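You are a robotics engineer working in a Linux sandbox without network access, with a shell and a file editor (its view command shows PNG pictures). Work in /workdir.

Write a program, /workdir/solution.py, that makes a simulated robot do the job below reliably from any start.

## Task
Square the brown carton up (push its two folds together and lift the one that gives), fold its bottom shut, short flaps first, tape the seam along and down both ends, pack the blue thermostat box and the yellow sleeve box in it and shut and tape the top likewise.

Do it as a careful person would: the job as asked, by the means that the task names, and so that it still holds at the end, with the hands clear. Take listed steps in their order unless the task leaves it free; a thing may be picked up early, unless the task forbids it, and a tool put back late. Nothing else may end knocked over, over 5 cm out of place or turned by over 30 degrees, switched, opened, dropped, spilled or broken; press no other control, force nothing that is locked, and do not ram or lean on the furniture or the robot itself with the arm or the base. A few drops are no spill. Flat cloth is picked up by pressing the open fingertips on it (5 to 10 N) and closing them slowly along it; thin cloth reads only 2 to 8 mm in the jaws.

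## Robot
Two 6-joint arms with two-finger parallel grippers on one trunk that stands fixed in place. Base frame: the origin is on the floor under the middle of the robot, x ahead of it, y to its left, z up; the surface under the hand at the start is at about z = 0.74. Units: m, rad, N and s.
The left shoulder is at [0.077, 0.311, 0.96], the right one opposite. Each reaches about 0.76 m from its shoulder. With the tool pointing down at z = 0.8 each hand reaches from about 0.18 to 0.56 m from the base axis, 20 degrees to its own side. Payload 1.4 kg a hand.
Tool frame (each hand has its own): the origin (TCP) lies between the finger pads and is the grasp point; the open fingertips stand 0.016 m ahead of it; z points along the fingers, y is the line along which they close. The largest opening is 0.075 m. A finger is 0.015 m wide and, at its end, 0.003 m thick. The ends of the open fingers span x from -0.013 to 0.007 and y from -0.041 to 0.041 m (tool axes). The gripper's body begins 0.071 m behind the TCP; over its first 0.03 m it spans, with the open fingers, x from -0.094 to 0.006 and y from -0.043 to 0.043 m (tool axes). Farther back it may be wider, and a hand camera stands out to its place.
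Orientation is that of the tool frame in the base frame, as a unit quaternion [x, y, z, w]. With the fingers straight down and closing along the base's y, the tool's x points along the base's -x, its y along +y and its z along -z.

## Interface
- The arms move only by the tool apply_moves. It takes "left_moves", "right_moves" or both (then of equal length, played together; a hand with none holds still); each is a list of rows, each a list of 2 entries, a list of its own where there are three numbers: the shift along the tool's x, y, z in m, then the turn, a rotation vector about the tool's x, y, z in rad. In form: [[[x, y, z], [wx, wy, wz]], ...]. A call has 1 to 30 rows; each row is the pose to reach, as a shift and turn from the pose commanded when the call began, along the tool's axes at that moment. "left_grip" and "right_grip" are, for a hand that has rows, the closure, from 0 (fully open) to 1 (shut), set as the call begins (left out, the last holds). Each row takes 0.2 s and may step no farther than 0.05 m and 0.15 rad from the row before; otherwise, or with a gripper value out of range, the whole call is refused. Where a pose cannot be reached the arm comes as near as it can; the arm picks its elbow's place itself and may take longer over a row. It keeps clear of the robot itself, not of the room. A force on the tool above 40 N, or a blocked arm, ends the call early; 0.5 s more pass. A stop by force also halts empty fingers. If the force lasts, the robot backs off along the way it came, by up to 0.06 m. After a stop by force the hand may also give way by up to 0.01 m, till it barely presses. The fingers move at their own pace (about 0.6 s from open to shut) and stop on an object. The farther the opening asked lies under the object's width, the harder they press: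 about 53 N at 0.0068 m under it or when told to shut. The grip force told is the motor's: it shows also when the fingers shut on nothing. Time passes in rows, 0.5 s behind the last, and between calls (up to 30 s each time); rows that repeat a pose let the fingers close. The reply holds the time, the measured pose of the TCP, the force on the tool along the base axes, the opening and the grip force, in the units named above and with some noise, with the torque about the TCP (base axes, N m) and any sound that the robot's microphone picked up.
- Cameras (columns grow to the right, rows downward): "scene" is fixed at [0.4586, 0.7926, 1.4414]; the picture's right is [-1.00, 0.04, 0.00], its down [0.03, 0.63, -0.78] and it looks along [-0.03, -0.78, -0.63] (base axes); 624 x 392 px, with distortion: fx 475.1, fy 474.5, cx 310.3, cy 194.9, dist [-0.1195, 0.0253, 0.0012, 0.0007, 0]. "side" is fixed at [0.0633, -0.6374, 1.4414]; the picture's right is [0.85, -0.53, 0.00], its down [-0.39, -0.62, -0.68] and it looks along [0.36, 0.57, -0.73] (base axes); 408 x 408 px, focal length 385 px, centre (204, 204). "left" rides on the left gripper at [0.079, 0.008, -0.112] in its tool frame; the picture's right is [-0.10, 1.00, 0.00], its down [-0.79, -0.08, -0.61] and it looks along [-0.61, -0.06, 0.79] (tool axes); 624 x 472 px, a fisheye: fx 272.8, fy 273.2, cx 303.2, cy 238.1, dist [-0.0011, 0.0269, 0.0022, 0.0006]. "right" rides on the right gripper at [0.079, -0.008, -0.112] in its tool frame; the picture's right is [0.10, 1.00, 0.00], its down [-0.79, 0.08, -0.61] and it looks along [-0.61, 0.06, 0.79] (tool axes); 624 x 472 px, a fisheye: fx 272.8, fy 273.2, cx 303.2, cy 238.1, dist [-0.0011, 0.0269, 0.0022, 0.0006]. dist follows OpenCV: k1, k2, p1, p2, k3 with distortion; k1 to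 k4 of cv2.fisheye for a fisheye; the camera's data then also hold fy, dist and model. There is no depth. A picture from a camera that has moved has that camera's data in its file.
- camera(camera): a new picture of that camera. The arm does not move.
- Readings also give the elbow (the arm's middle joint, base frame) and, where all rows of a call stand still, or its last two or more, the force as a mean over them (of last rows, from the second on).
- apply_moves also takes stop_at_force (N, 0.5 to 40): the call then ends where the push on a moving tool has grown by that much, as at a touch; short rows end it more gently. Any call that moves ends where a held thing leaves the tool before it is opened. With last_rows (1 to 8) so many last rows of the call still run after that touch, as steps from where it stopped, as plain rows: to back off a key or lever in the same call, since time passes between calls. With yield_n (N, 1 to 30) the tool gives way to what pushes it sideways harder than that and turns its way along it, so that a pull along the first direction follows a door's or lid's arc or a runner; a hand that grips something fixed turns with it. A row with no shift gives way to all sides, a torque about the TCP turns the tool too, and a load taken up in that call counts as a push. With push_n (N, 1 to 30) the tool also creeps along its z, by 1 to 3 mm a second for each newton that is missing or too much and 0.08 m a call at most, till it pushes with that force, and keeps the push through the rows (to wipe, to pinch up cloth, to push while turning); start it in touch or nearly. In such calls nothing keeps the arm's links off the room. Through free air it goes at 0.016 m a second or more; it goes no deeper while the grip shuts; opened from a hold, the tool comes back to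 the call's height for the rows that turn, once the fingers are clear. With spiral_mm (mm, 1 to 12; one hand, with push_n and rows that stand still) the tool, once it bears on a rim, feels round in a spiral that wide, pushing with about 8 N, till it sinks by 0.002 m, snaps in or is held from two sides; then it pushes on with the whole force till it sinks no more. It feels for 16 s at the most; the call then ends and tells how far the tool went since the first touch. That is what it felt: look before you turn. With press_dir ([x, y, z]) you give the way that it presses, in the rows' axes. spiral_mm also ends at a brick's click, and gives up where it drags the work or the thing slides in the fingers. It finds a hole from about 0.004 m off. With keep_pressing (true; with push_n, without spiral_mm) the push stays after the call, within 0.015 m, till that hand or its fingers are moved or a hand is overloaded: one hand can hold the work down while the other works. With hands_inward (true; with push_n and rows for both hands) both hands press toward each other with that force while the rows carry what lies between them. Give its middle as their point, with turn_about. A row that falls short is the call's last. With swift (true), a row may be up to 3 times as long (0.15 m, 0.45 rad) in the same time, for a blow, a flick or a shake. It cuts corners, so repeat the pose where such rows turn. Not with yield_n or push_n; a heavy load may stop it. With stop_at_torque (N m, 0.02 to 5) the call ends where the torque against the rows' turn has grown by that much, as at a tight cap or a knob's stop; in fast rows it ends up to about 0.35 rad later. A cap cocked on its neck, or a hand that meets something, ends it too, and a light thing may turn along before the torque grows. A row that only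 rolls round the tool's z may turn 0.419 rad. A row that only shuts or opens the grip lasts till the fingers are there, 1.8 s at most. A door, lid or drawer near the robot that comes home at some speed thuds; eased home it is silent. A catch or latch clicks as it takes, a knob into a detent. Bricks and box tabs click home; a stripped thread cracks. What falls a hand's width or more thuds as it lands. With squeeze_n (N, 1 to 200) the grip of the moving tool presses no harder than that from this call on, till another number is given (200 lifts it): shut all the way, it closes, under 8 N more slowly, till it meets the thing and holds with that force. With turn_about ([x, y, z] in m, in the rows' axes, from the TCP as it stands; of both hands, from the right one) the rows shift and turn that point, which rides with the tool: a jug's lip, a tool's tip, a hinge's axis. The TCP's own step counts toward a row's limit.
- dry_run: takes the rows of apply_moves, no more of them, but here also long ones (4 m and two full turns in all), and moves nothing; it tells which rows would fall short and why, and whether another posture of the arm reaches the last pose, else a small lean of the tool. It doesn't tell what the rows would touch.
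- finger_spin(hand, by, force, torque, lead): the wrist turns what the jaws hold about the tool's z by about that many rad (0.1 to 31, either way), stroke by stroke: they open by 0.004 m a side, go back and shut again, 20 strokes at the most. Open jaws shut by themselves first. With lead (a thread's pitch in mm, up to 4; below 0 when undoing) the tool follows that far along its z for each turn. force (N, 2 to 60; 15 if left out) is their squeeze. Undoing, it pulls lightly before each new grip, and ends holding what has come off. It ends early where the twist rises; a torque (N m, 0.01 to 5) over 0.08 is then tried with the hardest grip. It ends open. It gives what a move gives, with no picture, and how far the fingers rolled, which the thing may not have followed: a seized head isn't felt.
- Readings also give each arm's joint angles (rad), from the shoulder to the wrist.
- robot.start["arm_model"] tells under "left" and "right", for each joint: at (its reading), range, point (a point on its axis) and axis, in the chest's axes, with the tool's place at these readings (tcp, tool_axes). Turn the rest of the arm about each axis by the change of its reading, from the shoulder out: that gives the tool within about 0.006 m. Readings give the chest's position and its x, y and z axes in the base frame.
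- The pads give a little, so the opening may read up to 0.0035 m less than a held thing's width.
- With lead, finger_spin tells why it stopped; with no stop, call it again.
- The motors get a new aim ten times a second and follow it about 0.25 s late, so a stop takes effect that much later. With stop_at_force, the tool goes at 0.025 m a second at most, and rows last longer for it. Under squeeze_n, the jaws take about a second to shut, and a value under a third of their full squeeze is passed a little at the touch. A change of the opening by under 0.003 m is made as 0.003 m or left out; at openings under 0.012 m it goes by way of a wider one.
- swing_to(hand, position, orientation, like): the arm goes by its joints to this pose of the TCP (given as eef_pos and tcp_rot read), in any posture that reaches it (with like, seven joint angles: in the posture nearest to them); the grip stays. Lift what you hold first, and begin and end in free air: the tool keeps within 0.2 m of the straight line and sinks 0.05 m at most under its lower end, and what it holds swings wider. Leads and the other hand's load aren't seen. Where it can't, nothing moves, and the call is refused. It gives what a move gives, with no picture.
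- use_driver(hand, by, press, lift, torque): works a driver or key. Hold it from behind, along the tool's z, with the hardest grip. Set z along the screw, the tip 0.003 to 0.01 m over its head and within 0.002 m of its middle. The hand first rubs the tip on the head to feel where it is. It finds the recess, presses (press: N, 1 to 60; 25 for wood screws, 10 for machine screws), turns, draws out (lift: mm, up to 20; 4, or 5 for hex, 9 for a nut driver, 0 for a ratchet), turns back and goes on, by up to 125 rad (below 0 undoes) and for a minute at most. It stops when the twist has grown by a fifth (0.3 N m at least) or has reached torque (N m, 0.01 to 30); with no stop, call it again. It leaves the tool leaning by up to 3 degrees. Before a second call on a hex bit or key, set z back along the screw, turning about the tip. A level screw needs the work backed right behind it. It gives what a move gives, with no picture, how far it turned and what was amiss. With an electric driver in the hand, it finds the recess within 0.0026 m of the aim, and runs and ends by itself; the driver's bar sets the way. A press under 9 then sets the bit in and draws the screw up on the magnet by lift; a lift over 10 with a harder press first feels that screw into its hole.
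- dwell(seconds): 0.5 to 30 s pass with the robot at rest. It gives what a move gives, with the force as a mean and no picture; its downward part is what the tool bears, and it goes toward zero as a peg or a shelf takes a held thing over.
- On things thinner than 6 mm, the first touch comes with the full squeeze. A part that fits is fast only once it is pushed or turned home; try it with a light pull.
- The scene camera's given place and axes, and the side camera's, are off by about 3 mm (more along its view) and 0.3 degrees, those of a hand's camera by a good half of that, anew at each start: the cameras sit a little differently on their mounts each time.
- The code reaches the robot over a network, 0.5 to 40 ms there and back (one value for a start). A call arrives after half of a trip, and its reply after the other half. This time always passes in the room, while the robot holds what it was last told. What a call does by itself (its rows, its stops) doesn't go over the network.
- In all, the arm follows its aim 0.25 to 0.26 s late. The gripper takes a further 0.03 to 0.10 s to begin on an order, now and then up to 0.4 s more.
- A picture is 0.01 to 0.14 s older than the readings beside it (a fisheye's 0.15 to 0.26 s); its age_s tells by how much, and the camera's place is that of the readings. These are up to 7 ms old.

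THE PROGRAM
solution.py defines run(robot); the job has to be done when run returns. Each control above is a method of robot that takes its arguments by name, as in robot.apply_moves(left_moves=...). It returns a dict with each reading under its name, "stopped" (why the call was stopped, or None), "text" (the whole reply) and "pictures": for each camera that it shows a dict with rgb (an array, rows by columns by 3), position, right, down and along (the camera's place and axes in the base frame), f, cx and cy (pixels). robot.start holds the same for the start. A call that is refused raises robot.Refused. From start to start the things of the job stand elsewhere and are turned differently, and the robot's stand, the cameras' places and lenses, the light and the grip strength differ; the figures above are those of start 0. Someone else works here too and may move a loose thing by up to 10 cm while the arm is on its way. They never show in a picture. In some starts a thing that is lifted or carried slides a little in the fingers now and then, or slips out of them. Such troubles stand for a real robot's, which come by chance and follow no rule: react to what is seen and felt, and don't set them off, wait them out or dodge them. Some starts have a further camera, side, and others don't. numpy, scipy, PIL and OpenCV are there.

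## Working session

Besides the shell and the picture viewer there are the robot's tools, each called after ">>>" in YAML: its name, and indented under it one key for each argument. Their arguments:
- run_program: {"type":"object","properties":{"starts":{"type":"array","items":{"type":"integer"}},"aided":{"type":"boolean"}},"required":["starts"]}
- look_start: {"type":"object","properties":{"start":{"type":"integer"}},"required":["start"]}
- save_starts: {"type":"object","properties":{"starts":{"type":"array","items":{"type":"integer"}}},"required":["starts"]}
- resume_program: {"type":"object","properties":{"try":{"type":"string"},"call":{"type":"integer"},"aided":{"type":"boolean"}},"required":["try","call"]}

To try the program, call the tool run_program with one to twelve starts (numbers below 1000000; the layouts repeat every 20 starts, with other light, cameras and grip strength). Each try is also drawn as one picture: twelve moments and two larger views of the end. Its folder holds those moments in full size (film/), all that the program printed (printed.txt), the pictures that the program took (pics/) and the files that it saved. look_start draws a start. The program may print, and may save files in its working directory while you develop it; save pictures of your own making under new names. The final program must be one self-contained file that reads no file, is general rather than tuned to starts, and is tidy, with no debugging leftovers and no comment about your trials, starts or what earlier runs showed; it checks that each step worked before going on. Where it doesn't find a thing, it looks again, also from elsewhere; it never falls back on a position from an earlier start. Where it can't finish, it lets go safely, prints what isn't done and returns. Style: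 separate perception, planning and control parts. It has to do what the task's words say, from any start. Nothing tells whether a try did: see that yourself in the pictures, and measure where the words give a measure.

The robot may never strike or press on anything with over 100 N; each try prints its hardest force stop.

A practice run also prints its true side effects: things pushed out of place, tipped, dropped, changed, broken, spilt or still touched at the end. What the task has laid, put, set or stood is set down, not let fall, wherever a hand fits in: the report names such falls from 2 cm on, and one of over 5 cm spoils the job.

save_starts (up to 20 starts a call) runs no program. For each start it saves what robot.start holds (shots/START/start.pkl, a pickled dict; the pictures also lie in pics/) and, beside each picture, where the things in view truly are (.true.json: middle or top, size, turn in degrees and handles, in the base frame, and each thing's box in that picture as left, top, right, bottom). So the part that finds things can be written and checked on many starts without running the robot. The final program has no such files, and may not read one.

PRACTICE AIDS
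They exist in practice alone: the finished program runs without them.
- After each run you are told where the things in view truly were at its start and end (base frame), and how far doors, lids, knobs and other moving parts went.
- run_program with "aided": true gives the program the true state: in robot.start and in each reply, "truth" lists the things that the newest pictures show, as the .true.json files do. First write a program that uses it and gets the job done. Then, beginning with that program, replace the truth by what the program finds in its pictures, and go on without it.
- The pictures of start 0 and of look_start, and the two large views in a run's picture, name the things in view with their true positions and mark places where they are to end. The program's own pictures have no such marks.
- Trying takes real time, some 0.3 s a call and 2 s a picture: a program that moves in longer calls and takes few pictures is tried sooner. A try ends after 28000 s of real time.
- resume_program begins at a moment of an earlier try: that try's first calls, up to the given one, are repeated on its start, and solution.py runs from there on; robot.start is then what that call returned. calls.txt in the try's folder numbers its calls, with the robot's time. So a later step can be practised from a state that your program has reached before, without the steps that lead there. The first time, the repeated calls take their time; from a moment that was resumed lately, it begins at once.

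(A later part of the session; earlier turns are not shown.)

```bash
cd /workdir && cat src/j_tape.py src/i_flaps.py; cat /tmp/t1.py
```

```text
# ---------------------------------------------------------------------------------------------
# Steps: the tape gun and the tape
# ---------------------------------------------------------------------------------------------

def move_gun(cell, place):
    take(cell, "right", "tape gun", plan_gun_move, place)
    start, grasp = cell.taken_from["right"], cell.held["right"].base.inv()
    cell.body.move(step=0.012, turn=4, rest=2, right=[
        start.toward(place, share).raised(0.014) @ grasp for share in np.linspace(0, 1, 4)])
    set_down(cell, "right", place)


def turn_gun_over(cell):
    """Takes a gun that lies upside down by the end of its handle, so lightly that it swivels
    between the fingertips and hangs along them."""
    body, way = cell.body, take(cell, "right", "tape gun", plan_turning_over)
    body.grip(["right"], 1, 18)
    body.move(step=0.012, rest=2, right=way[1:])
    gun = cell.held["right"].but(rolled=180 - cell.held["right"].rolled)
    place = Pose(way[-1].p, cell.taken_from["right"].R) @ Pose(-gun.grasp(90, 1, HANDLE_END).p)
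    cell.held["right"] = gun.at(way[-1].inv() @ place)
    cell.alternatives += let_go(cell, "right").fallen()
    body.move(step=0.02, rest=2, right=[hover(way[-1])])
    cell.look("tape gun", ("right",))


def fetch_gun(cell):
    """Brings a gun that has fallen back to the right of the table, and the right way up."""
    for _ in range(8):
        gun = cell.things["tape gun"]
        if not gun.rolled and gun.y < -0.48 and max(
                gun_ease(cell, [gun.base], [grasp]) for grasp in MOVING_GRASPS) > -0.023:
            return
        spots = TURNING_SPOTS if gun.rolled else GUN_SPOTS
        if gun.rolled == 180 and any(gun.base.near(on_table(*spot), 0.02, 8) for spot in spots):
            turn_gun_over(cell)
        else:
            advance(cell, [gun], ("right", spots), ("right", STOPOVERS), ("left", HANDOVERS))
    raise Trouble("the tape gun cannot be fetched")


def lay_gun_ready(cell):
    cell.look("tape gun", ("right",))
    fetch_gun(cell)
    for _ in range(3):
        gun = cell.things["tape gun"]
        if out_of_the_way(gun.base) and gun_ease(cell, [gun.base], [WORKING_GRASP]) > 0.01:
            return
        move_gun(cell, ready_place(cell, gun))
    raise Trouble("the tape gun does not lie so that it can be used")


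def put_gun_back(cell):
    if "tape gun" not in cell.homes:
        return
    fetch_gun(cell)
    place = home_place(cell)
    for allowed in (0.012, 0.015, 0.02):
        if cell.things["tape gun"].base.near(place, allowed, 10):
            return
        move_gun(cell, place)
    raise Trouble("the tape gun is not back in its place")


FULL_TAIL, LEAST_TAIL, TAPE_CONTRAST = 0.047, 0.03, 0.12


def hold_flaps_shut(cell):
    """Presses both long flaps down with the left hand. Returns the styles of taping."""
    carton, (hold, keep) = cell.approach("carton", plan_holding, eyes=HANDS)
    stages = ((0.065, 0), (0.05, 2), (0.035, 6), (0.02, 10), (0.002, 13))
    way = [holding(carton, hold, *stage) for stage in stages]
    cell.engaged.add("left")
    cell.things["carton"] = carton.but(**dict.fromkeys(FLAPS, 90.0))
    cell.body.move(step=0.008, rest=3, left=way)
    log('held', cell.body.pose("left").p - way[-1].p) #dev
    if abs(cell.body.pose("left").p[2] - way[-1].p[2]) > 0.025:
        raise Trouble("the long flaps have not gone down flat")
    cell.look("carton")
    return hold, keep


def lay_tape(cell, hold, keep):
    """Rolls the tape up one end, along the seam and down the other end, and cuts it there."""
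    body, carton = cell.body, cell.things["carton"]
    cell.travel("right", roller_way(carton, cell.held["right"], [WAITING])[0])
    held = feel_and_look(cell, "right")

    def roll(path, step=0.005, rest=0):
        body.heard = ""
        body.move(step=step, turn=3, rest=rest, right=roller_way(carton, held, path))
        tell_gun(carton, path[-1]) #dev
        return body.heard

    roll([WAITING] + ONTO_FIRST_END[:1], 0.015)
    roll(ONTO_FIRST_END[1:], rest=3)
    if "rip" not in roll(UP_FIRST_END):
        raise Trouble("the tape does not catch on the carton")
    roll(FIRST_HALF, 0.006)
    off_the_seam = [holding(carton, hold, height) for height in (0.002, 0.025)]
    beside_it = [keeping(carton, keep, *stage) for stage in ((0.025, 0), (0.003, 0), (0.003, 10))]
    body.move(step=0.012, rest=2, left=off_the_seam + beside_it)
    roll(SECOND_HALF[:2])
    roll(SECOND_HALF[2:])
    if "snap" not in roll(CUTTING, rest=3):
        raise Trouble("the tape has not been cut")
    body.move(step=0.015, right=roller_way(carton, held, LEAVING))
    body.move(step=0.015, left=[keeping(carton, keep, 0.003),
                                keeping(carton, keep, 0.04).shifted(0.02 * carton.rim.R[:, 0])])
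    cell.engaged.discard("left")


def tape_holds(cell, tail):
    """Whether the tape lies along the seam and reaches so far down both ends. Each hand looks at
    its end, from low down and then, if that leaves a doubt, from above."""
    carton, pictures = cell.things["carton"], []
    cell.body.grip(HANDS, 1)
    for out, up in ((0.4, -0.13), (0.22, 0.2)):
        for hand, side in SIDE.items():
            end, place = carton.rim @ np.array([[0, side * LENGTH / 2, -0.03], [0, side * out, up]])
            with suppress(Trouble):
                pictures += cell.view(hand, end, place, near=0.14, steepness=15, aside=0.65)
        pictures += cell.eyes.take(*cell.eyes.fixed)
        carton = cell.things["carton"] = cell.measure([carton, carton.sprung()], pictures) or carton
        contrast = tape_contrast(carton, pictures, tail)
        log('tape', np.round(contrast * 100)) #dev
        if (contrast > TAPE_CONTRAST).all():
            break
    seen = np.isfinite(contrast)
    return carton.shut and seen.any() and (contrast[seen] > TAPE_CONTRAST).all()


def tape_seam(cell):
    """Lays a strip of tape. A seam that is shut already gets another only if it needs it."""
    again = cell.things["carton"].shut
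    if again and tape_holds(cell, FULL_TAIL):
        return
    lay_gun_ready(cell)
    hold, keep = hold_flaps_shut(cell)
    place = take(cell, "right", "tape gun", plan_using_gun)
    lift(cell, "right", 0.045)
    lay_tape(cell, hold, keep)
    put(cell, "right", place)
    if not tape_holds(cell, LEAST_TAIL if again else FULL_TAIL):
        raise Trouble("the tape does not stick all along")


# ---------------------------------------------------------------------------------------------
# Steps: packing
# ---------------------------------------------------------------------------------------------

def go_over_carton(cell, grip=None):
    carton, ways = cell.approach("carton", plan_going_in, grip=grip, eyes=HANDS)
    if any(cell.barred("left", cell.body.arms["left"].joints(pose)) for pose in ways["left"]):
        cell.rest("right")
    return carton


def find_inside(cell, box):
    """The box as it lies in the carton, if the left hand sees it there from above."""
    pictures = cell.eyes.take("left")
    guess = box.at(cell.things["carton"].base @ Pose(Z * floor(cell), rz(90)))
    guess, scores = search(guess, pictures, 0.05, 50)
    log('inside', scores) #dev
    return cell.measure([guess], pictures, 0.01, 5) or guess if scores[0] > 0.25 else None


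def take_from_inside(cell, name):
    """Lifts a box that has fallen into the carton. Returns whether the fingers have got it."""
    carton, box = go_over_carton(cell, 0.05), cell.things[name]
    across = (carton.base.inv() @ box.base).p[0]
    if abs(across) > 0.025:
        return False
    way = way_in(carton, floor(cell) + 0.038, np.clip(across, -0.015, 0.015))
    cell.body.move(step=0.008, rest=2, left=way)
    grasp = box.base.inv() @ way[-1]
    got = close_on(cell, "left", name, Pose(grasp.p * [1, 0, 1], rz(180) @ DOWN))
    cell.body.move(step=0.012, rest=2, left=way[2::-1])
    return got


def lower_into_carton(cell):
    """Sets the box in the left hand down in the middle of the carton, on the one before."""
    carton = go_over_carton(cell)
    lowest = feel_and_look(cell, "left").blocks()[0].corners()[:, 2].max()
    way = way_in(carton, floor(cell) + lowest - 0.002)
    cell.body.move(step=0.012, rest=3, left=way)
    tell('in') #dev
    if cell.body.pose("left").p[2] > way[-1].p[2] + 0.018:
        raise Trouble("a box does not go down into the carton")
    box = let_go(cell, "left", 0.12)
    cell.body.move(step=0.015, rest=2, left=way[2::-1])
    tell('out', 'left'); log(_D['truth'].get(box.name)) #dev
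    if not find_inside(cell, box):
        cell.lost[box.name] = "left"
        raise Trouble(f"the {box.name} is not to be seen in the carton")


def pack_box(cell, name):
    box = cell.things[name]
    if box.z > 0:
        take_from_inside(cell, name)
    else:
        if box.on_side or not possible(plan_packing, cell, box, "left"):
            shift(cell, x=0.365, y=-0.1, yaw=5.0)
            clear_the_table(cell)
        shift(cell, **PACKING_PLACE)
        middle = cell.things["carton"].rim.p
        cell.go_to_view("right", middle, middle + [0, -0.4, 0.22], near=0.38, far=0.5, steepness=20)
        take(cell, "left", name, plan_packing)
        lift(cell, "left", 0.035)
    if cell.held["left"]:
        lower_into_carton(cell)
    cell.packed.append(cell.things.pop(name).name)


def pack(cell):
    """Packs the nearer box first, so that none is carried over the other."""
    boxes = [cell.things[name] for name in BOXES if name not in cell.packed]
    for box in sorted(boxes, key=lambda box: (box.z == 0, box.x)):
        pack_box(cell, box.name)


# ---------------------------------------------------------------------------------------------
# Steps: flaps
# ---------------------------------------------------------------------------------------------

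def crease_short_flaps(cell):
    """Gives the short flaps a first bend. Once they lean inward, they keep the carton square."""
    bring_to_hand(cell)
    carton, ways = cell.approach("carton", plan_creasing)
    if abs(carton.wall - 90) > 8:
        raise Trouble("the carton has not stayed square")
    cell.expect(carton.but(wall=90.0, left=48.0, right=48.0))
    cell.body.move(step=0.009, rest=2, **ways)
    carton = cell.look("carton")
    if min(carton.left, carton.right) < BENT:
        raise Trouble("the short flaps have not been creased")


def fold_short_flaps(cell):
    """Folds the short flaps and leaves the right hand lying across them."""
    carton, ways = cell.approach("carton", plan_short_flaps)
    cell.expect(carton.but(left=90.0, right=90.0))
    cell.engaged.add("right")
    cell.body.move(step=0.007, rest=2, **ways)
    tell('bar') #dev
    if cell.body.pose("right").p[2] > ways["right"][-1].p[2] + 0.02:
        raise Trouble("the short flaps have not gone down")
    cell.alternatives = []


def take_long_flap(cell, hand):
    """Grips the hand's long flap. Returns the poses that crease it, and the hand's pitch."""
    _, (way, pitch) = cell.approach("carton", plan_long_flap, hand, grip=0)
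    cell.body.move(step=0.01, **{hand: way[:2]})
    if not pinch_card(cell, hand):
        raise Trouble(f"the {LONG_FLAP[hand]} flap is not between the fingers")
    return way[2:], pitch


def bend_flap(cell, hand, way, rest=2, lag=8):
    """Rolls a hand with its flap. A flap that jams holds it back and pries the fingers apart."""
    cell.body.move(step=0.01, turn=5, rest=rest, **{hand: way})
    if not 0.0012 < cell.body.opening[hand] < 0.008 or cell.body.lag(hand)[1] > lag:
        raise Trouble(f"the {LONG_FLAP[hand]} flap has jammed or slipped out of the fingers")


def crease_long_flap(cell, hand, way):
    cell.expect(cell.things["carton"].but(**{LONG_FLAP[hand]: CREASED}))
    bend_flap(cell, hand, way[:-2], rest=4, lag=18)
    tell('down') #dev
    bend_flap(cell, hand, way[-2:], rest=0)
    cell.alternatives = []


def carry(cell, place, pitch):
    """Slides the carton to a place by its near flap, which the left hand holds."""
    carton = cell.things["carton"]
    start, end = (flap_grip(c, "left", CREASED, pitch) for c in (carton, carton.at(place)))
    cell.expect(carton.at(place))
    cell.body.move(step=0.012, turn=3, rest=3, left=[start.raised(0.004), end.raised(0.004), end])


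def fold_flaps(cell):
    """Folds the short flaps, creases the long ones over them, and brings the carton to where its
    seam can be taped."""
    body = cell.body
    bring_to_hand(cell)
    if cell.things["carton"].near < BENT:
        fold_short_flaps(cell)
    way, pitch = take_long_flap(cell, "left")
    bend_flap(cell, "left", way[:2])
    if "right" in cell.engaged:
        bar = body.pose("right")
        body.move(step=0.015, right=[bar.raised(0.02), bar.backed(0.12).raised(0.02)])
        cell.engaged.discard("right")
    crease_long_flap(cell, "left", way[2:])
    crease_long_flap(cell, "right", take_long_flap(cell, "right")[0])
    release_card(cell, "right")
    tell('far up') #dev
    cell.rest("right")
    carry(cell, taping_place(cell, pitch), pitch)
    release_card(cell, "left")
    tell('carried') #dev
    rim = cell.things["carton"].rim
    cell.go_to_view("right", rim.p, rim @ [-0.03, -0.27, 0.13])
    carton = cell.look("carton")
    if min(carton.near, carton.far) < BENT:
        raise Trouble("the long flaps have not been creased")
import re,sys
items=[]
for r in sorted(glob.glob('/workdir/runs/0[89]*/log.txt')):
    if r.split('/')[3][:3]<'086': continue
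    L=open(r).read().split('\n')
    for i,l in enumerate(L):
        if l.startswith('held'):
            b=next((x for x in L[i:] if x.startswith('#') and 'carton' in x),None)
            if b: items.append((r.split('/')[3],int(b.split()[2][3:])))
res={}
for run,n in items:
    d=load_fit(run,n); cell=load(f'/workdir/runs/{run}/step9.pkl')[0]; arm=cell.body.arms['left']; mount=cell.eyes.mounts['left']
    T=d['truth']
    if not all(k in T for k in ('left wall','right wall')): continue
    true=np.mean([T[k]['centre'] for k in ('left wall','right wall')],axis=0)
    p=next(p for p in d['P'] if p.name=='left'); q=IDEAL['left'].joints(camera_pose(p.data)@mount.inv()); g=d['guess']
    for name,f,doubt in (('plain',0,(.002,.4)),('wide',0,(.006,1.)),('load',13,(.002,.4)),('both',13,(.004,.8))):
        p.camera=arm.camera(q-arm.give*arm.torques(q,[(-f*Z,g.rim@[0,.06,0])]),mount); p.doubt=doubt
        fit=Fit(g,g.doubts,d['P']); e=(fit.thing.pose.p-true)@fit.thing.base.R*1e3
        res.setdefault((g.upright,name),[]).append([e[0],e[1],fit.quality*100,(fit.cameras[d['P'].index(p)].p-p.camera.p)[2]*1e3])
np.set_printoptions(precision=1)
for k in sorted(res): a=np.array(res[k]); print(k,len(a),'mean',a.mean(0),'sd',a.std(0),'max',np.abs(a).max(0)[:2],'minq',a[:,2].min().round())
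```

```bash
cd /workdir && cat src/y_run.py src/g_steps.py src/z_dev.py; cat dev/final.sh dev/build.sh
```

```text
# ---------------------------------------------------------------------------------------------
# The job: its order, and what is done when a step fails
# ---------------------------------------------------------------------------------------------

def back_off(cell, hand):
    """Draws a hand back, as far as may be along its fingers, until it is clear of everything."""
    body = cell.body
    if hand in cell.engaged and body.opening[hand] > 0.0012:
        with suppress(Trouble):
            release_card(cell, hand)
    cell.engaged.discard(hand)
    room, bare_room = cell.room(hand), cell.room(hand)
    bare_room.blocks = []
    for _ in range(8):
        if room.gap(body.q[hand]) > 0.012:
            return
        pose = body.pose(hand)
        ways = [pose.backed(0.035).raised(0.005), pose.backed(0.02).raised(0.02), pose.raised(0.03)]
        if cell.held[hand] and cell.held[hand].name == "tape gun":
            ways.reverse()
        body.move(step=0.012, **{hand: [choose(
            ways, lambda way: ease({hand: bare_room}, {hand: [way]}), "draw back", 0.008, -1)]})


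def free_hands(cell):
    """Breaks off what the hands are doing. They let the carton go and set down what they hold."""
    cell.body.adrift.update(HANDS)
    for hand in HANDS:
        if cell.held[hand] and not holds(cell, hand):
            cell.lost[cell.held[hand].name] = hand
            let_go(cell, hand, 0.5)
    for hand in HANDS:
        with suppress(Stopped):
            cell.body.relax(hand)
    for hand in HANDS[::-1]:
        with suppress(Trouble):
            back_off(cell, hand)
    for hand in HANDS:
        if cell.held[hand] and cell.taken_from[hand].p[2] > TABLE + CARD:
            cell.taken_from[hand] = on_table(*SLOTS[0])
        if cell.held[hand]:
            put(cell, hand, cell.taken_from[hand])


def find_lost(cell, name, hand):
    thing, found = cell.things[name], None
    cell.unknown = [UNKNOWN]
    if name in BOXES and cell.things["carton"].upright:
        go_over_carton(cell, 0.12)
        found = find_inside(cell, thing)
    cell.things[name] = found or cell.seek(thing.fallen(), (hand,), 0.2, 180)
    cell.unknown = []


def recover(cell):
    """Frees the hands and finds out how things stand. If they were at work on the carton, they keep
    off all of the space that it may fill until it has been seen again."""
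    cartons = [thing for thing in cell.alternatives if thing.name == "carton"]
    touched = bool(cell.engaged or cartons)
    if touched:
        cell.expect(cell.things["carton"].sprung(), *cell.alternatives)
        cell.unknown = [carton.hull() for carton in cartons + [cell.things["carton"]]]
    free_hands(cell)
    if touched:
        cell.rest(*HANDS)
        cell.look("carton")
        cell.unknown = []
    for name in list(cell.lost):
        find_lost(cell, name, cell.lost[name])
        del cell.lost[name]


def clear_hands(cell):
    cell.rest(*HANDS)


JOB = {"finding the things": [survey, calibrate, find_things],
       "squaring the carton up": [clear_the_table, slide_into_place, square_up, stand_bottom_up],
       "folding the bottom shut": [crease_short_flaps, fold_flaps],
       "taping the bottom": [tape_seam],
       "packing the boxes": [turn_over, pack],
       "folding the top shut": [crease_short_flaps, fold_flaps],
       "taping the top": [tape_seam],
       "putting the tape gun back": [put_gun_back],
       "taking the hands clear": [clear_hands]}
ATTEMPTS = 6


def do_step(cell, step):
    for attempt in range(ATTEMPTS):
        try:
            if attempt:
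                recover(cell)
            return step(cell)
        except Trouble as trouble:
            log('!! retry', trouble) #dev
            if attempt == ATTEMPTS - 1:
                raise


def lay_down_here(cell):
    """Sets what could not be taken to its place down right under the hand."""
    for hand in filter(cell.held.get, HANDS):
        base = cell.body.pose(hand) @ cell.held[hand].base
        set_down(cell, hand, on_table(*base.p[:2], base.yaw))


def give_up(cell):
    """Leaves the table as safe and tidy as it still can be."""
    for step in (free_hands, lay_down_here, recover, put_gun_back, free_hands, clear_hands):
        with suppress(Exception):
            step(cell)


def run(robot):
    cell, to_do = Cell(robot), list(JOB)
    try:
        while to_do:
            for step in JOB[to_do[0]]:
                do_step(cell, step)
            del to_do[0]
    except Exception as error:
        print(f"Stopped: {error}. Not done: {', '.join(to_do)}.")
        give_up(cell)


# ---------------------------------------------------------------------------------------------
# Steps: getting ready
# ---------------------------------------------------------------------------------------------

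def survey(cell):
    """Finds the carton and the leaflet from the fixed cameras, with the arms aside if need be."""
    for attempt in range(3):
        pictures = cell.eyes.take(*cell.eyes.fixed, *HANDS[:2 * attempt])
        carton, scores = search(FLAT, pictures, turn=60)
        if scores.max() > 0.7:
            break
        if attempt == 0:
            cell.rest(*HANDS)
        else:
            cell.travel("right", Pose([0.3, -0.3, 1.05], ry(-25) @ DOWN))
    else:
        raise Trouble("the carton is not to be seen")
    cell.things["carton"] = carton
    find_leaflet(cell, pictures)


def find_leaflet(cell, pictures):
    cell.screen(pictures, "leaflet")
    leaflet, scores = search(Leaflet(), pictures, turn=45)
    if scores.max() > 0.55:
        cell.things["leaflet"] = leaflet
        log("leaflet", leaflet.x, leaflet.y, leaflet.yaw, scores) #dev


def calibrate(cell):
    """Learns how each arm truly stands, by looking at the flat carton in several postures."""
    body, eyes, doubts = cell.body, cell.eyes, Thing.doubts
    for hand in ("right", "left"):
        cell.rest(OTHER[hand])
        pictures = eyes.take(*eyes.fixed)
        carton = cell.measure([cell.things["carton"]], pictures)
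        if hand == "right" or (carton and carton.moved_from(cell.things["carton"]) > 0.015):
            cell.things["carton"], doubts = carton or cell.things["carton"], Thing.doubts
        carton = cell.things["carton"]
        postures, _ = viewpoints(cell.room(hand), eyes.mounts[hand], carton.pose.p,
                                 far=0.45 if hand == "left" else 0.36, steepness=32)
        for q in spread_out(postures, body.q[hand], 5):
            cell.travel(hand, q)
            pictures += eyes.take(hand)
            pictures[-1].doubt = (0.0012, 0.2)
        pictures += eyes.take("scene")
        cell.screen(pictures, "carton")
        fit = Calibration(hand, carton, doubts, pictures)
        log_fit(fit); log("cal", hand, fit.arm.offsets / DEG, (fit.arm.base - IDEAL[hand].base) * 1e3, fit.arm.mount_error * [1e3, 1e3, 1e3, 1, 1, 1]) #dev
        if fit.quality < 0.7 or (fit.match < 0.4 * fit.seen - 5).any():
            raise Trouble("the pictures of the carton do not agree")
        body.arms[hand], cell.things["carton"] = fit.arm, fit.thing
        doubts = {"x": 0.0005, "y": 0.0005, "yaw": 0.15}


def find_things(cell):
    """Finds the boxes and the tape gun. The calibrated cameras look where the fixed ones point."""
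    cell.rest("right")
    pictures = cell.view("left", [0.46, 0.05, TABLE], [0.33, 0.15, 1.1], near=0.33, far=0.45)
    pictures += cell.view("right", [0.44, -0.6, TABLE], [0.33, -0.55, 1.05], near=0.3, far=0.42)
    pictures += cell.eyes.take(*cell.eyes.fixed)
    find_leaflet(cell, pictures)
    wanted = [(Box(name=name, colour=colour), 90) for name, colour in BOXES.items()]
    for thing, turn in wanted + [(Gun(), 180)]:
        cell.screen(pictures, thing.name)
        thing = search(thing, pictures, turn=turn)[0]
        hand = "left" if thing.y > -0.2 else "right"
        cell.things[thing.name] = (cell.measure([thing], pictures)
                                   or cell.seek([thing], (hand,), 0.4, turn))
    cell.unknown = []


# ---------------------------------------------------------------------------------------------
# Steps: taking, putting and moving loose things
# ---------------------------------------------------------------------------------------------

def close_on(cell, hand, name, grasp):
    """Shuts the hand on a thing, at this pose in the thing's frame. Returns whether it has it."""
    body, thing = cell.body, cell.things[name]
    body.grip([hand], 1, thing.squeeze, rows=7)
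    if abs(body.opening[hand] - thing.thickness) > 0.006:
        body.grip([hand], 0.1)
        return False
    held = cell.held[hand] = cell.things.pop(name).but(origin=Pose(), tumbled=False).at(grasp.inv())
    body.carried[hand] = [(held.weight, held.base @ held.centre)]
    cell.taken_from[hand] = thing.base
    cell.homes.setdefault(name, thing.base)
    return True


def take(cell, hand, name, plan, *arguments):
    """Grasps a box or the gun as the plan says. Returns the plan's details."""
    thing, (grasp, details) = cell.approach(name, plan_taking, hand, plan, *arguments, grip=0)
    pose = thing.base @ grasp
    cell.body.move(step=0.018, rest=2, warily=True, **{hand: [hover(pose, 0.005), pose]})
    if not close_on(cell, hand, name, grasp):
        cell.body.move(rest=2, **{hand: [hover(pose, 0.005), hover(pose)]})
        cell.alternatives += thing.fallen()
        raise Trouble(f"the {name} is not between the fingers")
    return details


def lift(cell, hand, height):
    pose = cell.taken_from[hand].raised(height) @ cell.held[hand].base.inv()
    cell.body.move(step=0.012, rest=1, **{hand: [pose]})


def holds(cell, hand):
    return abs(cell.body.opening[hand] - cell.held[hand].thickness) < 0.01


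def feel_and_look(cell, hand):
    """Checks that the hand still holds its thing, and measures how it sits in the fingers."""
    held, (picture,) = cell.held[hand], cell.eyes.take(hand)
    if not holds(cell, hand):
        raise Trouble(f"the {held.name} has slipped out of the fingers")
    tool = cell.body.arms[hand].tool(picture.joints)
    picture.doubt = (0.001, 0.15)
    fit = Fit(held.but(origin=tool), held.play, [picture], (40, 24, 12, 6, 4))
    log_fit(fit) #dev
    if fit.quality > 0.5:
        cell.held[hand] = fit.thing.but(origin=Pose())
    return cell.held[hand]


def let_go(cell, hand, closure=0.0):
    """Opens the hand; its thing is then taken to lie under it."""
    body, held = cell.body, cell.held[hand]
    thing = held.but(origin=Thing.origin).at(body.pose(hand) @ held.base)
    cell.things[held.name] = thing.but(z=0.0, pitch=0.0, roll=0.0)
    cell.held[hand], body.carried[hand] = None, []
    body.grip([hand], closure)
    return cell.things[held.name]


def set_down(cell, hand, place):
    """Lowers the thing in the hand from just above a place, and lets go."""
    body = cell.body
    pose = place @ feel_and_look(cell, hand).base.inv()
    body.move(step=0.008, rest=2, **{hand: [pose.raised(0.012), pose]})
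    body.carried[hand] = []
    body.move(step=0.006, **{hand: [pose]})
    name = let_go(cell, hand).name
    body.move(step=0.02, rest=2, **{hand: [hover(pose, 0.005), hover(pose)]})
    cell.look(name, (hand,))


def put(cell, hand, place):
    cell.travel(hand, place.raised(0.035) @ cell.held[hand].base.inv())
    set_down(cell, hand, place)


def move_thing(cell, hand, name, spots):
    place = take(cell, hand, name, plan_move, spots)
    lift(cell, hand, 0.035)
    put(cell, hand, place)


def lay_flat(cell, hand, name):
    way = take(cell, hand, name, plan_laying_flat)
    cell.body.move(step=0.008, turn=4, rest=2, **{hand: way[:-1]})
    cell.alternatives += let_go(cell, hand).fallen()
    cell.body.move(step=0.008, rest=2, **{hand: [way[-1], way[-1].raised(0.03)]})
    cell.look(name, (hand,))


def rake(cell, name):
    """Draws a thing that is too far away to be grasped nearer, with a fingertip."""
    thing, ways = cell.approach(name, plan_raking)
    cell.homes.setdefault(name, thing.base)
    cell.body.move(step=0.012, rest=2, **ways)
    cell.look(name, tuple(ways))


def advance(cell, things, *goals):
    """Does the best that can be done to bring one of the things nearer to where it is wanted. Each
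    goal is a hand with the spots where it may put a thing."""
    for (hand, spots), thing in product(goals, things):
        if thing.on_side and possible(plan_laying_flat, cell, thing, hand):
            return lay_flat(cell, hand, thing.name)
        if not thing.on_side and possible(plan_move, cell, thing, hand, spots):
            return move_thing(cell, hand, thing.name, spots)
    return rake(cell, max(things, key=lambda thing: thing.x).name)


def clear_the_table(cell):
    """Lines the boxes up on the left, out of the way. The right hand passes on a far one."""
    for _ in range(8):
        boxes = [cell.things[name] for name in BOXES if name in cell.things]
        waiting = sorted((box for box in boxes if not in_slot(box)), key=lambda box: -box.y)
        if not waiting:
            return
        advance(cell, waiting, ("left", SLOTS), ("right", HANDOVERS))
        cell.rest("right")
    raise Trouble("the boxes do not stay where they are put")


# ---- development harness
import pickle as _pk, time as _time, traceback as _tb, os as _os
np.set_printoptions(precision=3, suppress=True, linewidth=170, legacy='1.25')
_LOG = open('log.txt', 'w'); _JL = open('joints.txt', 'w'); _D = dict(k=0, truth={}, fresh=set(), t0=_time.time(), nfit=0, clock=0)
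def log(*a): print(*[round(x, 3) if isinstance(x, float) else x for x in a], file=_LOG, flush=True)
class _Robot:
    def __init__(s, r): s._r = r; s.Refused = r.Refused; s.start = r.start; _note(r.start)
    def __getattr__(s, name):
        def call(**a):
            _D['k'] += 1; r = getattr(s._r, name)(**a)
            if name != 'camera': _D['fresh'] = set(); _D['clock'] = r.get('clock', 0)
            else: r['pictures'][a['camera']]['call'] = _D['k']
            _note(r); return r
        return call
def _note(r):
    for t in r.get('truth') or []:
        n = t['name'].replace('brown carton ', ''); _D['truth'][n] = t; _D['fresh'].add(n)
def log_move(body, rows, r):
    o = f" [{_D['k']}] t={r.get('clock', 0):.0f}"
    for h in rows:
        a, m = body.aims[h], body.readings[h]
        if h + '_moment' in r and 'mock' not in _os.getcwd(): print(_D['k'], int(h == 'right'), int(bool(body.carried[h])), *IDEAL[h].joints(a), *body.q[h], *r[h + '_wrist_force'], *r[h + '_moment'], file=_JL, flush=True)
        o += f" {h[0]} {body.pose(h).p} e{np.round((m.p - a.p) * 1e3)} {a.apart(m)[1]:.1f}d F{np.round(r[h + '_wrist_force'])} w{body.opening[h]:.3f}"
    log(o)
    extra = [l for l in r['text'].split('\n') if l and not l.startswith(('clock', 'left_', 'right_', 'chest', 'left joints', 'right joints', 'stops so far'))]
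    if extra: log('   TEXT', str(extra)[:200])
def _true(thing):
    T, F = _D['truth'], _D['fresh']
    if thing.name != 'carton':
        n = 'red tape gun' if thing.name == 'tape gun' else thing.name
        if n not in F: return ''
        t = T[n]; c = thing.base @ (Z * t['size'][2] / 2); o = f"err {np.round((c - t['centre']) * 1e3)} yaw {wrap(thing.base.yaw - t['yaw'], 180):.1f} tilt {t['tilt']}"
        if 'handles' in t: o += f" handle {np.round((thing.base @ [-.0933, -.017, .029] - t['handles'][0]) * 1e3)}"
        return o
    W = {k: w.p for k, (_, w) in thing.walls().items()}; o = ''
    for n in ('brown carton', 'back wall', 'left wall', 'right wall'):
        if n in F:
            c = np.array(T[n]['centre']); k = min(W, key=lambda k: np.linalg.norm(W[k] - c)); o += f" {k[0]}{np.round((W[k] - c) * 1e3).astype(int)}"
    return o + ' | ' + ' '.join('%s=%.0f' % (''.join(w[0] for w in k.split()), T[k]['now']) for k in sorted(F) if 'now' in T[k] and (abs(T[k]['now']) > 4 and k not in ('back wall', 'right wall')))
def tell(tag='', cam='scene'):
    if 'mock' in _os.getcwd(): return
    _D['robot'].camera(camera=cam); T, F = _D['truth'], _D['fresh']; c = T.get('brown carton', {}) if 'brown carton' in F else {}
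    log(f"T [{_D['k']}] {tag}", c.get('centre'), c.get('yaw'), c.get('tilt'), ' '.join('%s=%.0f' % (''.join(w[0] for w in k.split()), T[k]['now']) for k in sorted(F) if 'now' in T[k] and (abs(T[k]['now']) > 2.5 and k not in ('back wall',))))
def tell_gun(carton, stage):
    if 'mock' in _os.getcwd(): return
    tell(stage); T = _D['truth']; t = T['red tape gun']
    if 'red tape gun' not in _D['fresh']: return
    c = np.array(t['centre']); d = c - t['handles'][0]; Q = Q0 = carton.rim.R @ rx(-stage[2]) @ NOSE_DOWN
    for _ in range(3): Q = from_rotvec(np.cross(unit(Q @ [.0933, .017, 0]), unit(d))) @ Q
    w = [np.array(T[k]['centre']) for k in ('left wall', 'right wall')]; m = carton.rim.inv() @ np.mean(w, axis=0)
    log('   roller', np.round((carton.rim.inv() @ (c + Q @ [.1415, -.05, 0])) * 1e3), 'tilt', np.round(carton.rim.R.T @ to_rotvec(Q @ Q0.T) / DEG, 1), 'carton', np.round((m + Z * HEIGHT / 2) * 1e3))
def log_fit(fit):
    t = fit.thing; _D['nfit'] += 1
    log(f"# [{_D['k']}] fit{_D['nfit']} {t.name[:6]} q={fit.quality:.2f}", ' '.join(f"{p.name[:2]}{m}/{s}" for p, m, s in zip(fit.pictures, fit.match, fit.seen)),
        ' '.join(f"{k}={getattr(t, k):.3f}" if k in 'xyz' else f"{k}={getattr(t, k):.0f}" for k in fit.names), f"sd{max(fit.errors.get('x', 0), fit.errors.get('y', 0)) * 1e3:.1f}", _true(t))
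    pics = [dict(name=p.name, data={k: v for k, v in p.data.items() if k != 'rgb'}, camera=p.camera, doubt=p.doubt, spheres=p.spheres, screens=p.screens, usable=np.packbits(p.usable > .5)) for p in fit.pictures]
    _dump(dict(thing=t, guess=fit.guess, doubts=dict(zip(fit.names, fit.scale)), pics=pics, cameras=fit.cameras, truth={k: _D['truth'][k] for k in _D['fresh']}), 'fit%d.pkl' % _D['nfit'])
class _P(_pk.Pickler):
    def persistent_id(s, o):
        if isinstance(o, _Robot): return 'robot'
        if isinstance(o, type) and globals().get(o.__name__) is o and o.__module__ == Pose.__module__: return o.__name__
        if o is IDEAL['left']: return 'left'
        if o is IDEAL['right']: return 'right'
class _U(_pk.Unpickler):
    def persistent_load(s, n): return _D.get('robot') if n == 'robot' else IDEAL[n] if n in IDEAL else globals()[n]
def _dump(o, f):
    with open(f, 'wb') as h: _P(h).dump(o)
STEPS = sum(JOB.values(), [])
def run(robot):
    robot = _D['robot'] = _Robot(robot); first = 0
    if RESUME:
        r = robot._r.dwell(seconds=0.5); q = np.delete(r['left_joint angles'] + r['right_joint angles'], [2, 9]); first = RESUME[1]
        cell, _D['k'], _D['truth'] = min((_U(open('/workdir/runs/%s/step%d.pkl' % (d, first), 'rb')).load() for d in RESUME[0]),
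                                         key=lambda c: np.abs(np.r_[c[0].body.q['left'], c[0].body.q['right']] - q).sum()); _D['k'] += 1
        cell.__dict__ = {**Cell(_pk.load(open('/workdir/shots/0/start.pkl', 'rb')) and type('R', (), dict(start=_pk.load(open('/workdir/shots/0/start.pkl', 'rb'))))).__dict__, **cell.__dict__}
    else: cell = Cell(robot)
    for i, step in enumerate(STEPS + [None]):
        if i < first: continue
        _dump((cell, _D['k'], _D['truth']), 'step%d.pkl' % i)
        log(f"== step {i} {getattr(step, '__name__', 'end')} at call {_D['k']} t={_D['clock']:.0f} real={_time.time() - _D['t0']:.0f}")
        if step is None or i == LAST: break
        try: do_step(cell, step) if 'do_step' in globals() else step(cell)
        except Exception as e:
            log('!!', repr(e), '' if isinstance(e, Trouble) else _tb.format_exc()); print('failed in', step.__name__, repr(e)[:100]); break
    if 'mock' not in _os.getcwd():
        for c in ('scene', 'left', 'right'): robot.camera(camera=c)
#!/bin/bash
# final build: no harness, no #dev lines
cd /workdir; cat $(ls src/[a-y]_*.py | grep -v x_exp) | grep -v '#dev$' > solution.py; python3 -m py_compile solution.py; grep -nE '\b(log|tell|log_fit|tell_gun|_D)\(' solution.py | grep -v np.log; wc -l solution.py
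#!/bin/bash
# build.sh [last step or -] [step rundirs...]  -> development build (resumes at that step in whichever run matches)
cd /workdir; L=${1:--}; [ "$L" = - ] && L=None; S=$2; shift; shift
( cat src/[a-z]_*.py; echo "LAST=$L"; if [ -n "$S" ]; then echo "RESUME=('$*'.split(),$S)"; for d in $*; do echo $d $(grep "== step $S " runs/$d/log.txt) >&2; done; else echo "RESUME=None"; fi ) > solution.py
```

```bash
cd /workdir && sed -i "s/(('plain',0,(.002,.4)),('wide',0,(.006,1.)),('load',13,(.002,.4)),('both',13,(.004,.8)))/(('plain',0,(.002,.4)),('b13',13,(.004,.8)),('b20',20,(.004,.8)),('b26',26,(.004,.8)))/" /tmp/t1.py && time dev/sp < /tmp/t1.py
```

```text
(False, 'b13') 36 mean [ 1.1  0.9 91.   6.6] sd [2.2 1.9 8.3 1.8] max [5.8 5. ] minq 70.0
(False, 'b20') 36 mean [ 0.8  0.7 91.   4.1] sd [2.3 2.4 8.1 2. ] max [6.  8.9] minq 73.0
(False, 'b26') 36 mean [ 0.4  0.3 91.   2.1] sd [2.3 2.3 8.3 1.9] max [5.6 7.8] minq 72.0
(False, 'plain') 36 mean [ 2.8  4.3 84.5  8.3] sd [2.3 3.3 9.4 2.7] max [ 7.6 17.4] minq 63.0
(True, 'b13') 26 mean [-0.2  0.9 97.3  6.6] sd [2.2 2.  3.1 1.9] max [6. 5.] minq 87.0
(True, 'b20') 26 mean [-0.2  0.4 97.4  4.2] sd [2.3 2.1 3.  1.9] max [6.1 4.8] minq 87.0
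(True, 'b26') 26 mean [-0.3  0.  97.3  2.2] sd [2.3 2.1 3.  1.8] max [6.2 5.5] minq 87.0
(True, 'plain') 26 mean [-0.2  3.8 96.9  9.9] sd [1.9 3.4 5.  2.3] max [ 4.4 18.6] minq 76.0
real	0m31.017s
user	0m30.794s
sys	0m0.203s
```

```bash
cd /workdir && cat src/h_carton.py; grep -n "Press" src/*.py
```

```text
# ---------------------------------------------------------------------------------------------
# Steps: squaring the carton up, moving it and turning it over
# ---------------------------------------------------------------------------------------------

def slide_into_place(cell):
    """Drags the flat carton, with a fingertip of each hand, to where it can be worked on."""
    body, goal = cell.body, flat_place(cell)
    for allowed in (0.02, 0.025, 0.035):
        if cell.things["carton"].moved_from(goal) < allowed:
            return
        _, ways = cell.approach("carton", plan_sliding, goal)
        cell.expect(goal)
        body.move(step=0.012, rest=2, **{hand: way[:3] for hand, way in ways.items()})
        body.move(step=0.012, rest=2, **{hand: way[3:-2] for hand, way in ways.items()})
        body.move(rest=3, **{hand: way[-2:] for hand, way in ways.items()})
        cell.look("carton")
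    if cell.things["carton"].moved_from(goal) > 0.04:
        raise Trouble("the flat carton does not slide")


def feel_for_table(cell):
    """Sets the fingertips on the table beside the folds. Returns the carton and its folds."""
    body, (carton, folds) = cell.body, cell.approach("carton", plan_opening)
    beside = folds.chord(carton.wall) * Y + [0, -0.018, 0.0042]
    touches = {"left": folds.left(out=0.018, down=2), "right": folds.edge("right", beside, -2 * Z)}
    body.move(step=0.012, rest=3, **{hand: [p, p.raised(-0.005)] for hand, p in touches.items()})
    folds.lag = {hand: body.pose(hand).p[2] - pose.p[2] for hand, pose in touches.items()}
    log('lag', folds.lag) #dev
    if max(folds.lag.values()) > 0.005:
        body.move(rest=2, **{hand: [pose.raised(0.06)] for hand, pose in touches.items()})
        for name in [*BOXES, "tape gun"]:
            cell.look(name)
        raise Trouble("something lies in the way beside the carton")
    return carton, folds


def close_in_on_folds(cell, folds, wall):
    """The right fingertip tries over again until it bears at just the height of its fold. A hand
    that presses on the table reads 3 mm lower than it is."""
    body, height, lack = cell.body, folds.right(wall).p[2] + 0.003, 0.0015
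    body.move(step=0.005, left=[folds.left(0, 0.01, 1)])
    for _ in range(4):
        folds.lag["right"] += np.clip(lack, -0.0025, 0.0025)
        body.move(step=0.005, rest=2, left=[folds.left(0, 0.002, 2)],
                  right=[folds.right(wall, out=0.018), folds.right(wall, out=0.008)])
        body.move(step=0.005, rest=2, **folds.squeezing([wall], 6))
        lack = height - body.pose("right").p[2]
        log('@@ lack', lack * 1e3) #dev
        if abs(lack) < 0.0012:
            return


def open_carton(cell):
    """Pushes the flat carton's two folds together and lifts the right one as it gives."""
    flat, folds = feel_for_table(cell)
    body, wall, rest = cell.body, 40, flat.wall
    cell.expect(flat, flat.sheared(25.0, "near"))
    close_in_on_folds(cell, folds, flat.wall)
    with suppress(Stopped):
        body.move(step=0.008, rest=2, **folds.squeezing(np.linspace(flat.wall, wall, 6), 8))
        for push in (11, 14, 17, 20, 24):
            if folds.outside(wall, body.pose("right")) > 0.008:
                body.move(step=0.004, rest=3, **folds.squeezing([wall], push))
    tell('half'); log(folds.outside(wall, body.pose("right"))) #dev
    opened = cell.measure([flat.sheared(wall, "near")], cell.eyes.take("scene", *HANDS), 0.01, 5)
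    if opened and opened.wall > 25:
        body.move(step=0.015, **folds.squeezing(np.linspace(wall, 85, 6), 3))
        wall, rest = 85, 36.0
    body.move(step=0.02, **folds.squeezing(np.linspace(wall, rest - 2, 6), 1))
    body.move(rest=2, left=[folds.left(out=0.025).raised(0.02)],
              right=[folds.right(rest, out=0.03), folds.right(rest, out=0.04).raised(0.02)])
    cell.expect(flat.sheared(max(rest, 10.0), "near"))
    cell.look("carton")


def crease_walls(cell):
    """Takes the raised fold on until the walls are bent well past square, since they spring back.
    The left fingertip keeps the carton from sliding until the wall leans over it."""
    body, (carton, folds) = cell.body, cell.approach("carton", plan_creasing_walls)
    cell.expect(carton.sheared(64.0, "near"))
    body.grip(["right"], AJAR, rows=2)
    body.move(step=0.01, left=[folds.left(out=0.008), folds.left(down=3)],
              right=[folds.astride(carton.wall, out=0.014).raised(0.009)]
              + [folds.astride(wall, 2) for wall in np.linspace(carton.wall, 110, 8)])
    tell('110') #dev
    body.move(step=0.008, rest=4, right=[folds.astride(wall, 3) for wall in (117, 124, 131)],
              left=[folds.left(out=out).raised(0.4 * out) for out in (0, 0.015, 0.06)])
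    tell('far') #dev
    body.move(step=0.02, rest=2, left=[folds.left(out=0.1).raised(0.08)],
              right=[folds.astride(wall) for wall in np.linspace(132, 58, 8)]
              + [folds.astride(58).backed(0.06)])
    cell.look("carton")


def make_room_for_folds(cell):
    clear_the_table(cell)
    if cell.things["carton"].moved_from(flat_place(cell)) > 0.04:
        slide_into_place(cell)
    if not out_of_the_way(cell.things["tape gun"].base):
        lay_gun_ready(cell)


def square_up(cell):
    """Walls that spring back far have not been bent enough to stay square."""
    for wanted in (60, 58, 55, 52):
        if cell.things["carton"].wall < 5:
            make_room_for_folds(cell)
        if cell.things["carton"].wall < 15:
            open_carton(cell)
        if cell.things["carton"].wall >= 15:
            crease_walls(cell)
        if cell.things["carton"].wall > wanted:
            return
    raise Trouble("the carton has not opened")


def pinch_card(cell, hand):
    """Shuts a hand on a flap. Returns whether it has it."""
    cell.engaged.add(hand)
    cell.body.grip([hand], 1, rows=6)
    return 0.0012 < cell.body.opening[hand] < 0.012


def release_card(cell, hand):
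    """Opens a hand on a flap and draws it off along its fingers."""
    body = cell.body
    pose = body.pose(hand)
    body.move(grip=AJAR, rest=3, **{hand: [pose]})
    body.move(step=0.012, rest=2, **{hand: [pose.backed(0.06)]})
    cell.engaged.discard(hand)


def stand_up(cell):
    """Takes the lying carton by its upper flap and stands it on its far end. The hand holds on."""
    body = cell.body
    _, (goal, way) = cell.approach("carton", plan_standing_up, grip=0)
    body.move(step=0.01, right=way[:3])
    if not pinch_card(cell, "right"):
        raise Trouble("the upper flap is not between the fingers")
    cell.expect(goal)
    body.move(step=0.012, turn=2.5, right=way[3:], rest=3)
    body.relax("right")
    tell('stood') #dev


def draw_into_place(cell):
    """Takes the standing carton by its far flap and slides it into its place. The hand holds on."""
    _, (goal, way) = cell.approach("carton", plan_drawing_in, grip=0)
    cell.body.move(step=0.01, right=way[:2])
    if not pinch_card(cell, "right"):
        raise Trouble("the far flap is not between the fingers")
    cell.expect(goal)
    cell.body.move(step=0.01, turn=2.5, rest=3, right=way[2:])


def true_up(cell):
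    """While the right hand holds the far flap, the left fingertip pushes the near wall along until
    the carton stays square."""
    body, (carton, style) = cell.body, cell.approach("carton", plan_truing, eyes=HANDS)
    for goal in (96.0, 100.0, 108.0, 116.0):
        if carton.wall > 95:
            back = carton.base.R[:, 1] * WIDTH * cos(carton.wall)
            cell.expect(carton.sheared(90.0, "near"))
            body.move(step=0.006, rest=2, right=[body.pose("right").shifted(back)])
        elif carton.wall < 86:
            cell.expect(carton.sheared(90.0, "far"))
            body.move(step=0.01, rest=3, left=truing_way(carton, goal, style))
            tell(f'pushed {goal:.0f}') #dev
            way_back = truing_way(carton.sheared(75, "far"), goal, style)[::-1]
            body.move(step=0.012, rest=2, left=way_back)
        else:
            break
        carton = cell.look("carton")
    release_card(cell, "right")
    tell('free') #dev
    if abs(carton.wall - 90) > 8:
        raise Trouble("the carton does not stay square")


def stand_bottom_up(cell):
    (stand_up if cell.things["carton"].lying else draw_into_place)(cell)
    true_up(cell)


def squeeze_along(cell, plan, goal, *arguments, others=()):
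    """Takes the carton between two fingertips to a goal. Returns what it has become, which may
    also be one of the others."""
    body, (_, ways) = cell.body, cell.approach("carton", plan, goal, *arguments)
    cell.expect(goal, *others)
    body.move(step=0.006, rest=2, **{hand: way[:3] for hand, way in ways.items()})
    body.move(step=0.01, turn=3, rest=2, **{hand: way[3:-2] for hand, way in ways.items()})
    tell('rolled') #dev
    body.move(step=0.008, rest=2, **{hand: way[-2:] for hand, way in ways.items()})
    return cell.look("carton")


def shift(cell, **place):
    """Slides the upright carton to a place, unless it is about there."""
    goal = drawn_back(cell, cell.things["carton"].but(**place))
    if goal.moved_from(cell.things["carton"]) > 0.025:
        squeeze_along(cell, plan_shifting, goal)


def bring_to_hand(cell):
    """Sees to it that the carton stands square, and where its flaps can be folded."""
    carton, place = cell.things["carton"], STANDING_PLACES[0]
    if carton.upright:
        shift(cell, **PACKING_PLACE)
    elif carton.near > BENT:
        shift(cell, x=place.x, y=place.y, yaw=place.yaw)
    elif abs(carton.wall - 90) > 8 or carton.moved_from(place) > 0.045:
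        cell.rest("left")
        stand_bottom_up(cell)


def turn_over(cell):
    """Rolls the carton from its top flaps onto its side, and from there onto its taped bottom."""
    carton = cell.things["carton"]
    lying = drawn_back(cell, Carton(lying=True, under=90.0, x=0.43, y=-0.05))
    upright = drawn_back(cell, Carton(under=90.0, x=0.42, y=-0.05))
    goal = drawn_back(cell, upright.but(**PACKING_PLACE))
    if carton.under < 45:
        carton = squeeze_along(cell, plan_rolling, lying, lying, [-0.04, 0, -0.009],
                               [0.04, 0, 0.009], others=[upright])
    if carton.lying:
        carton = squeeze_along(cell, plan_rolling, goal, upright, [0, 0, 0.033], [0, 0, 0.033])
    if not carton.upright:
        raise Trouble("the carton has not rolled over")
src/a_geom.py:132:class Press(Pose):
src/e_ways.py:25:    return Press(tip_at(point, R), force, point)
src/e_ways.py:370:        return Press(pose, -force * Z, pose @ ((BAR_TIP + BAR_HEEL) / 2))
src/e_ways.py:502:        way.append(Press(pose, rim.R @ [0, along, -down], roller))
src/e_ways.py:509:    return Press(Pose(point - R @ (BAR_TIP + BAR_HEEL) / 2, R), -force * Z, point)
src/j_tape.py:71:    """Presses both long flaps down with the left hand. Returns the styles of taping."""
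```

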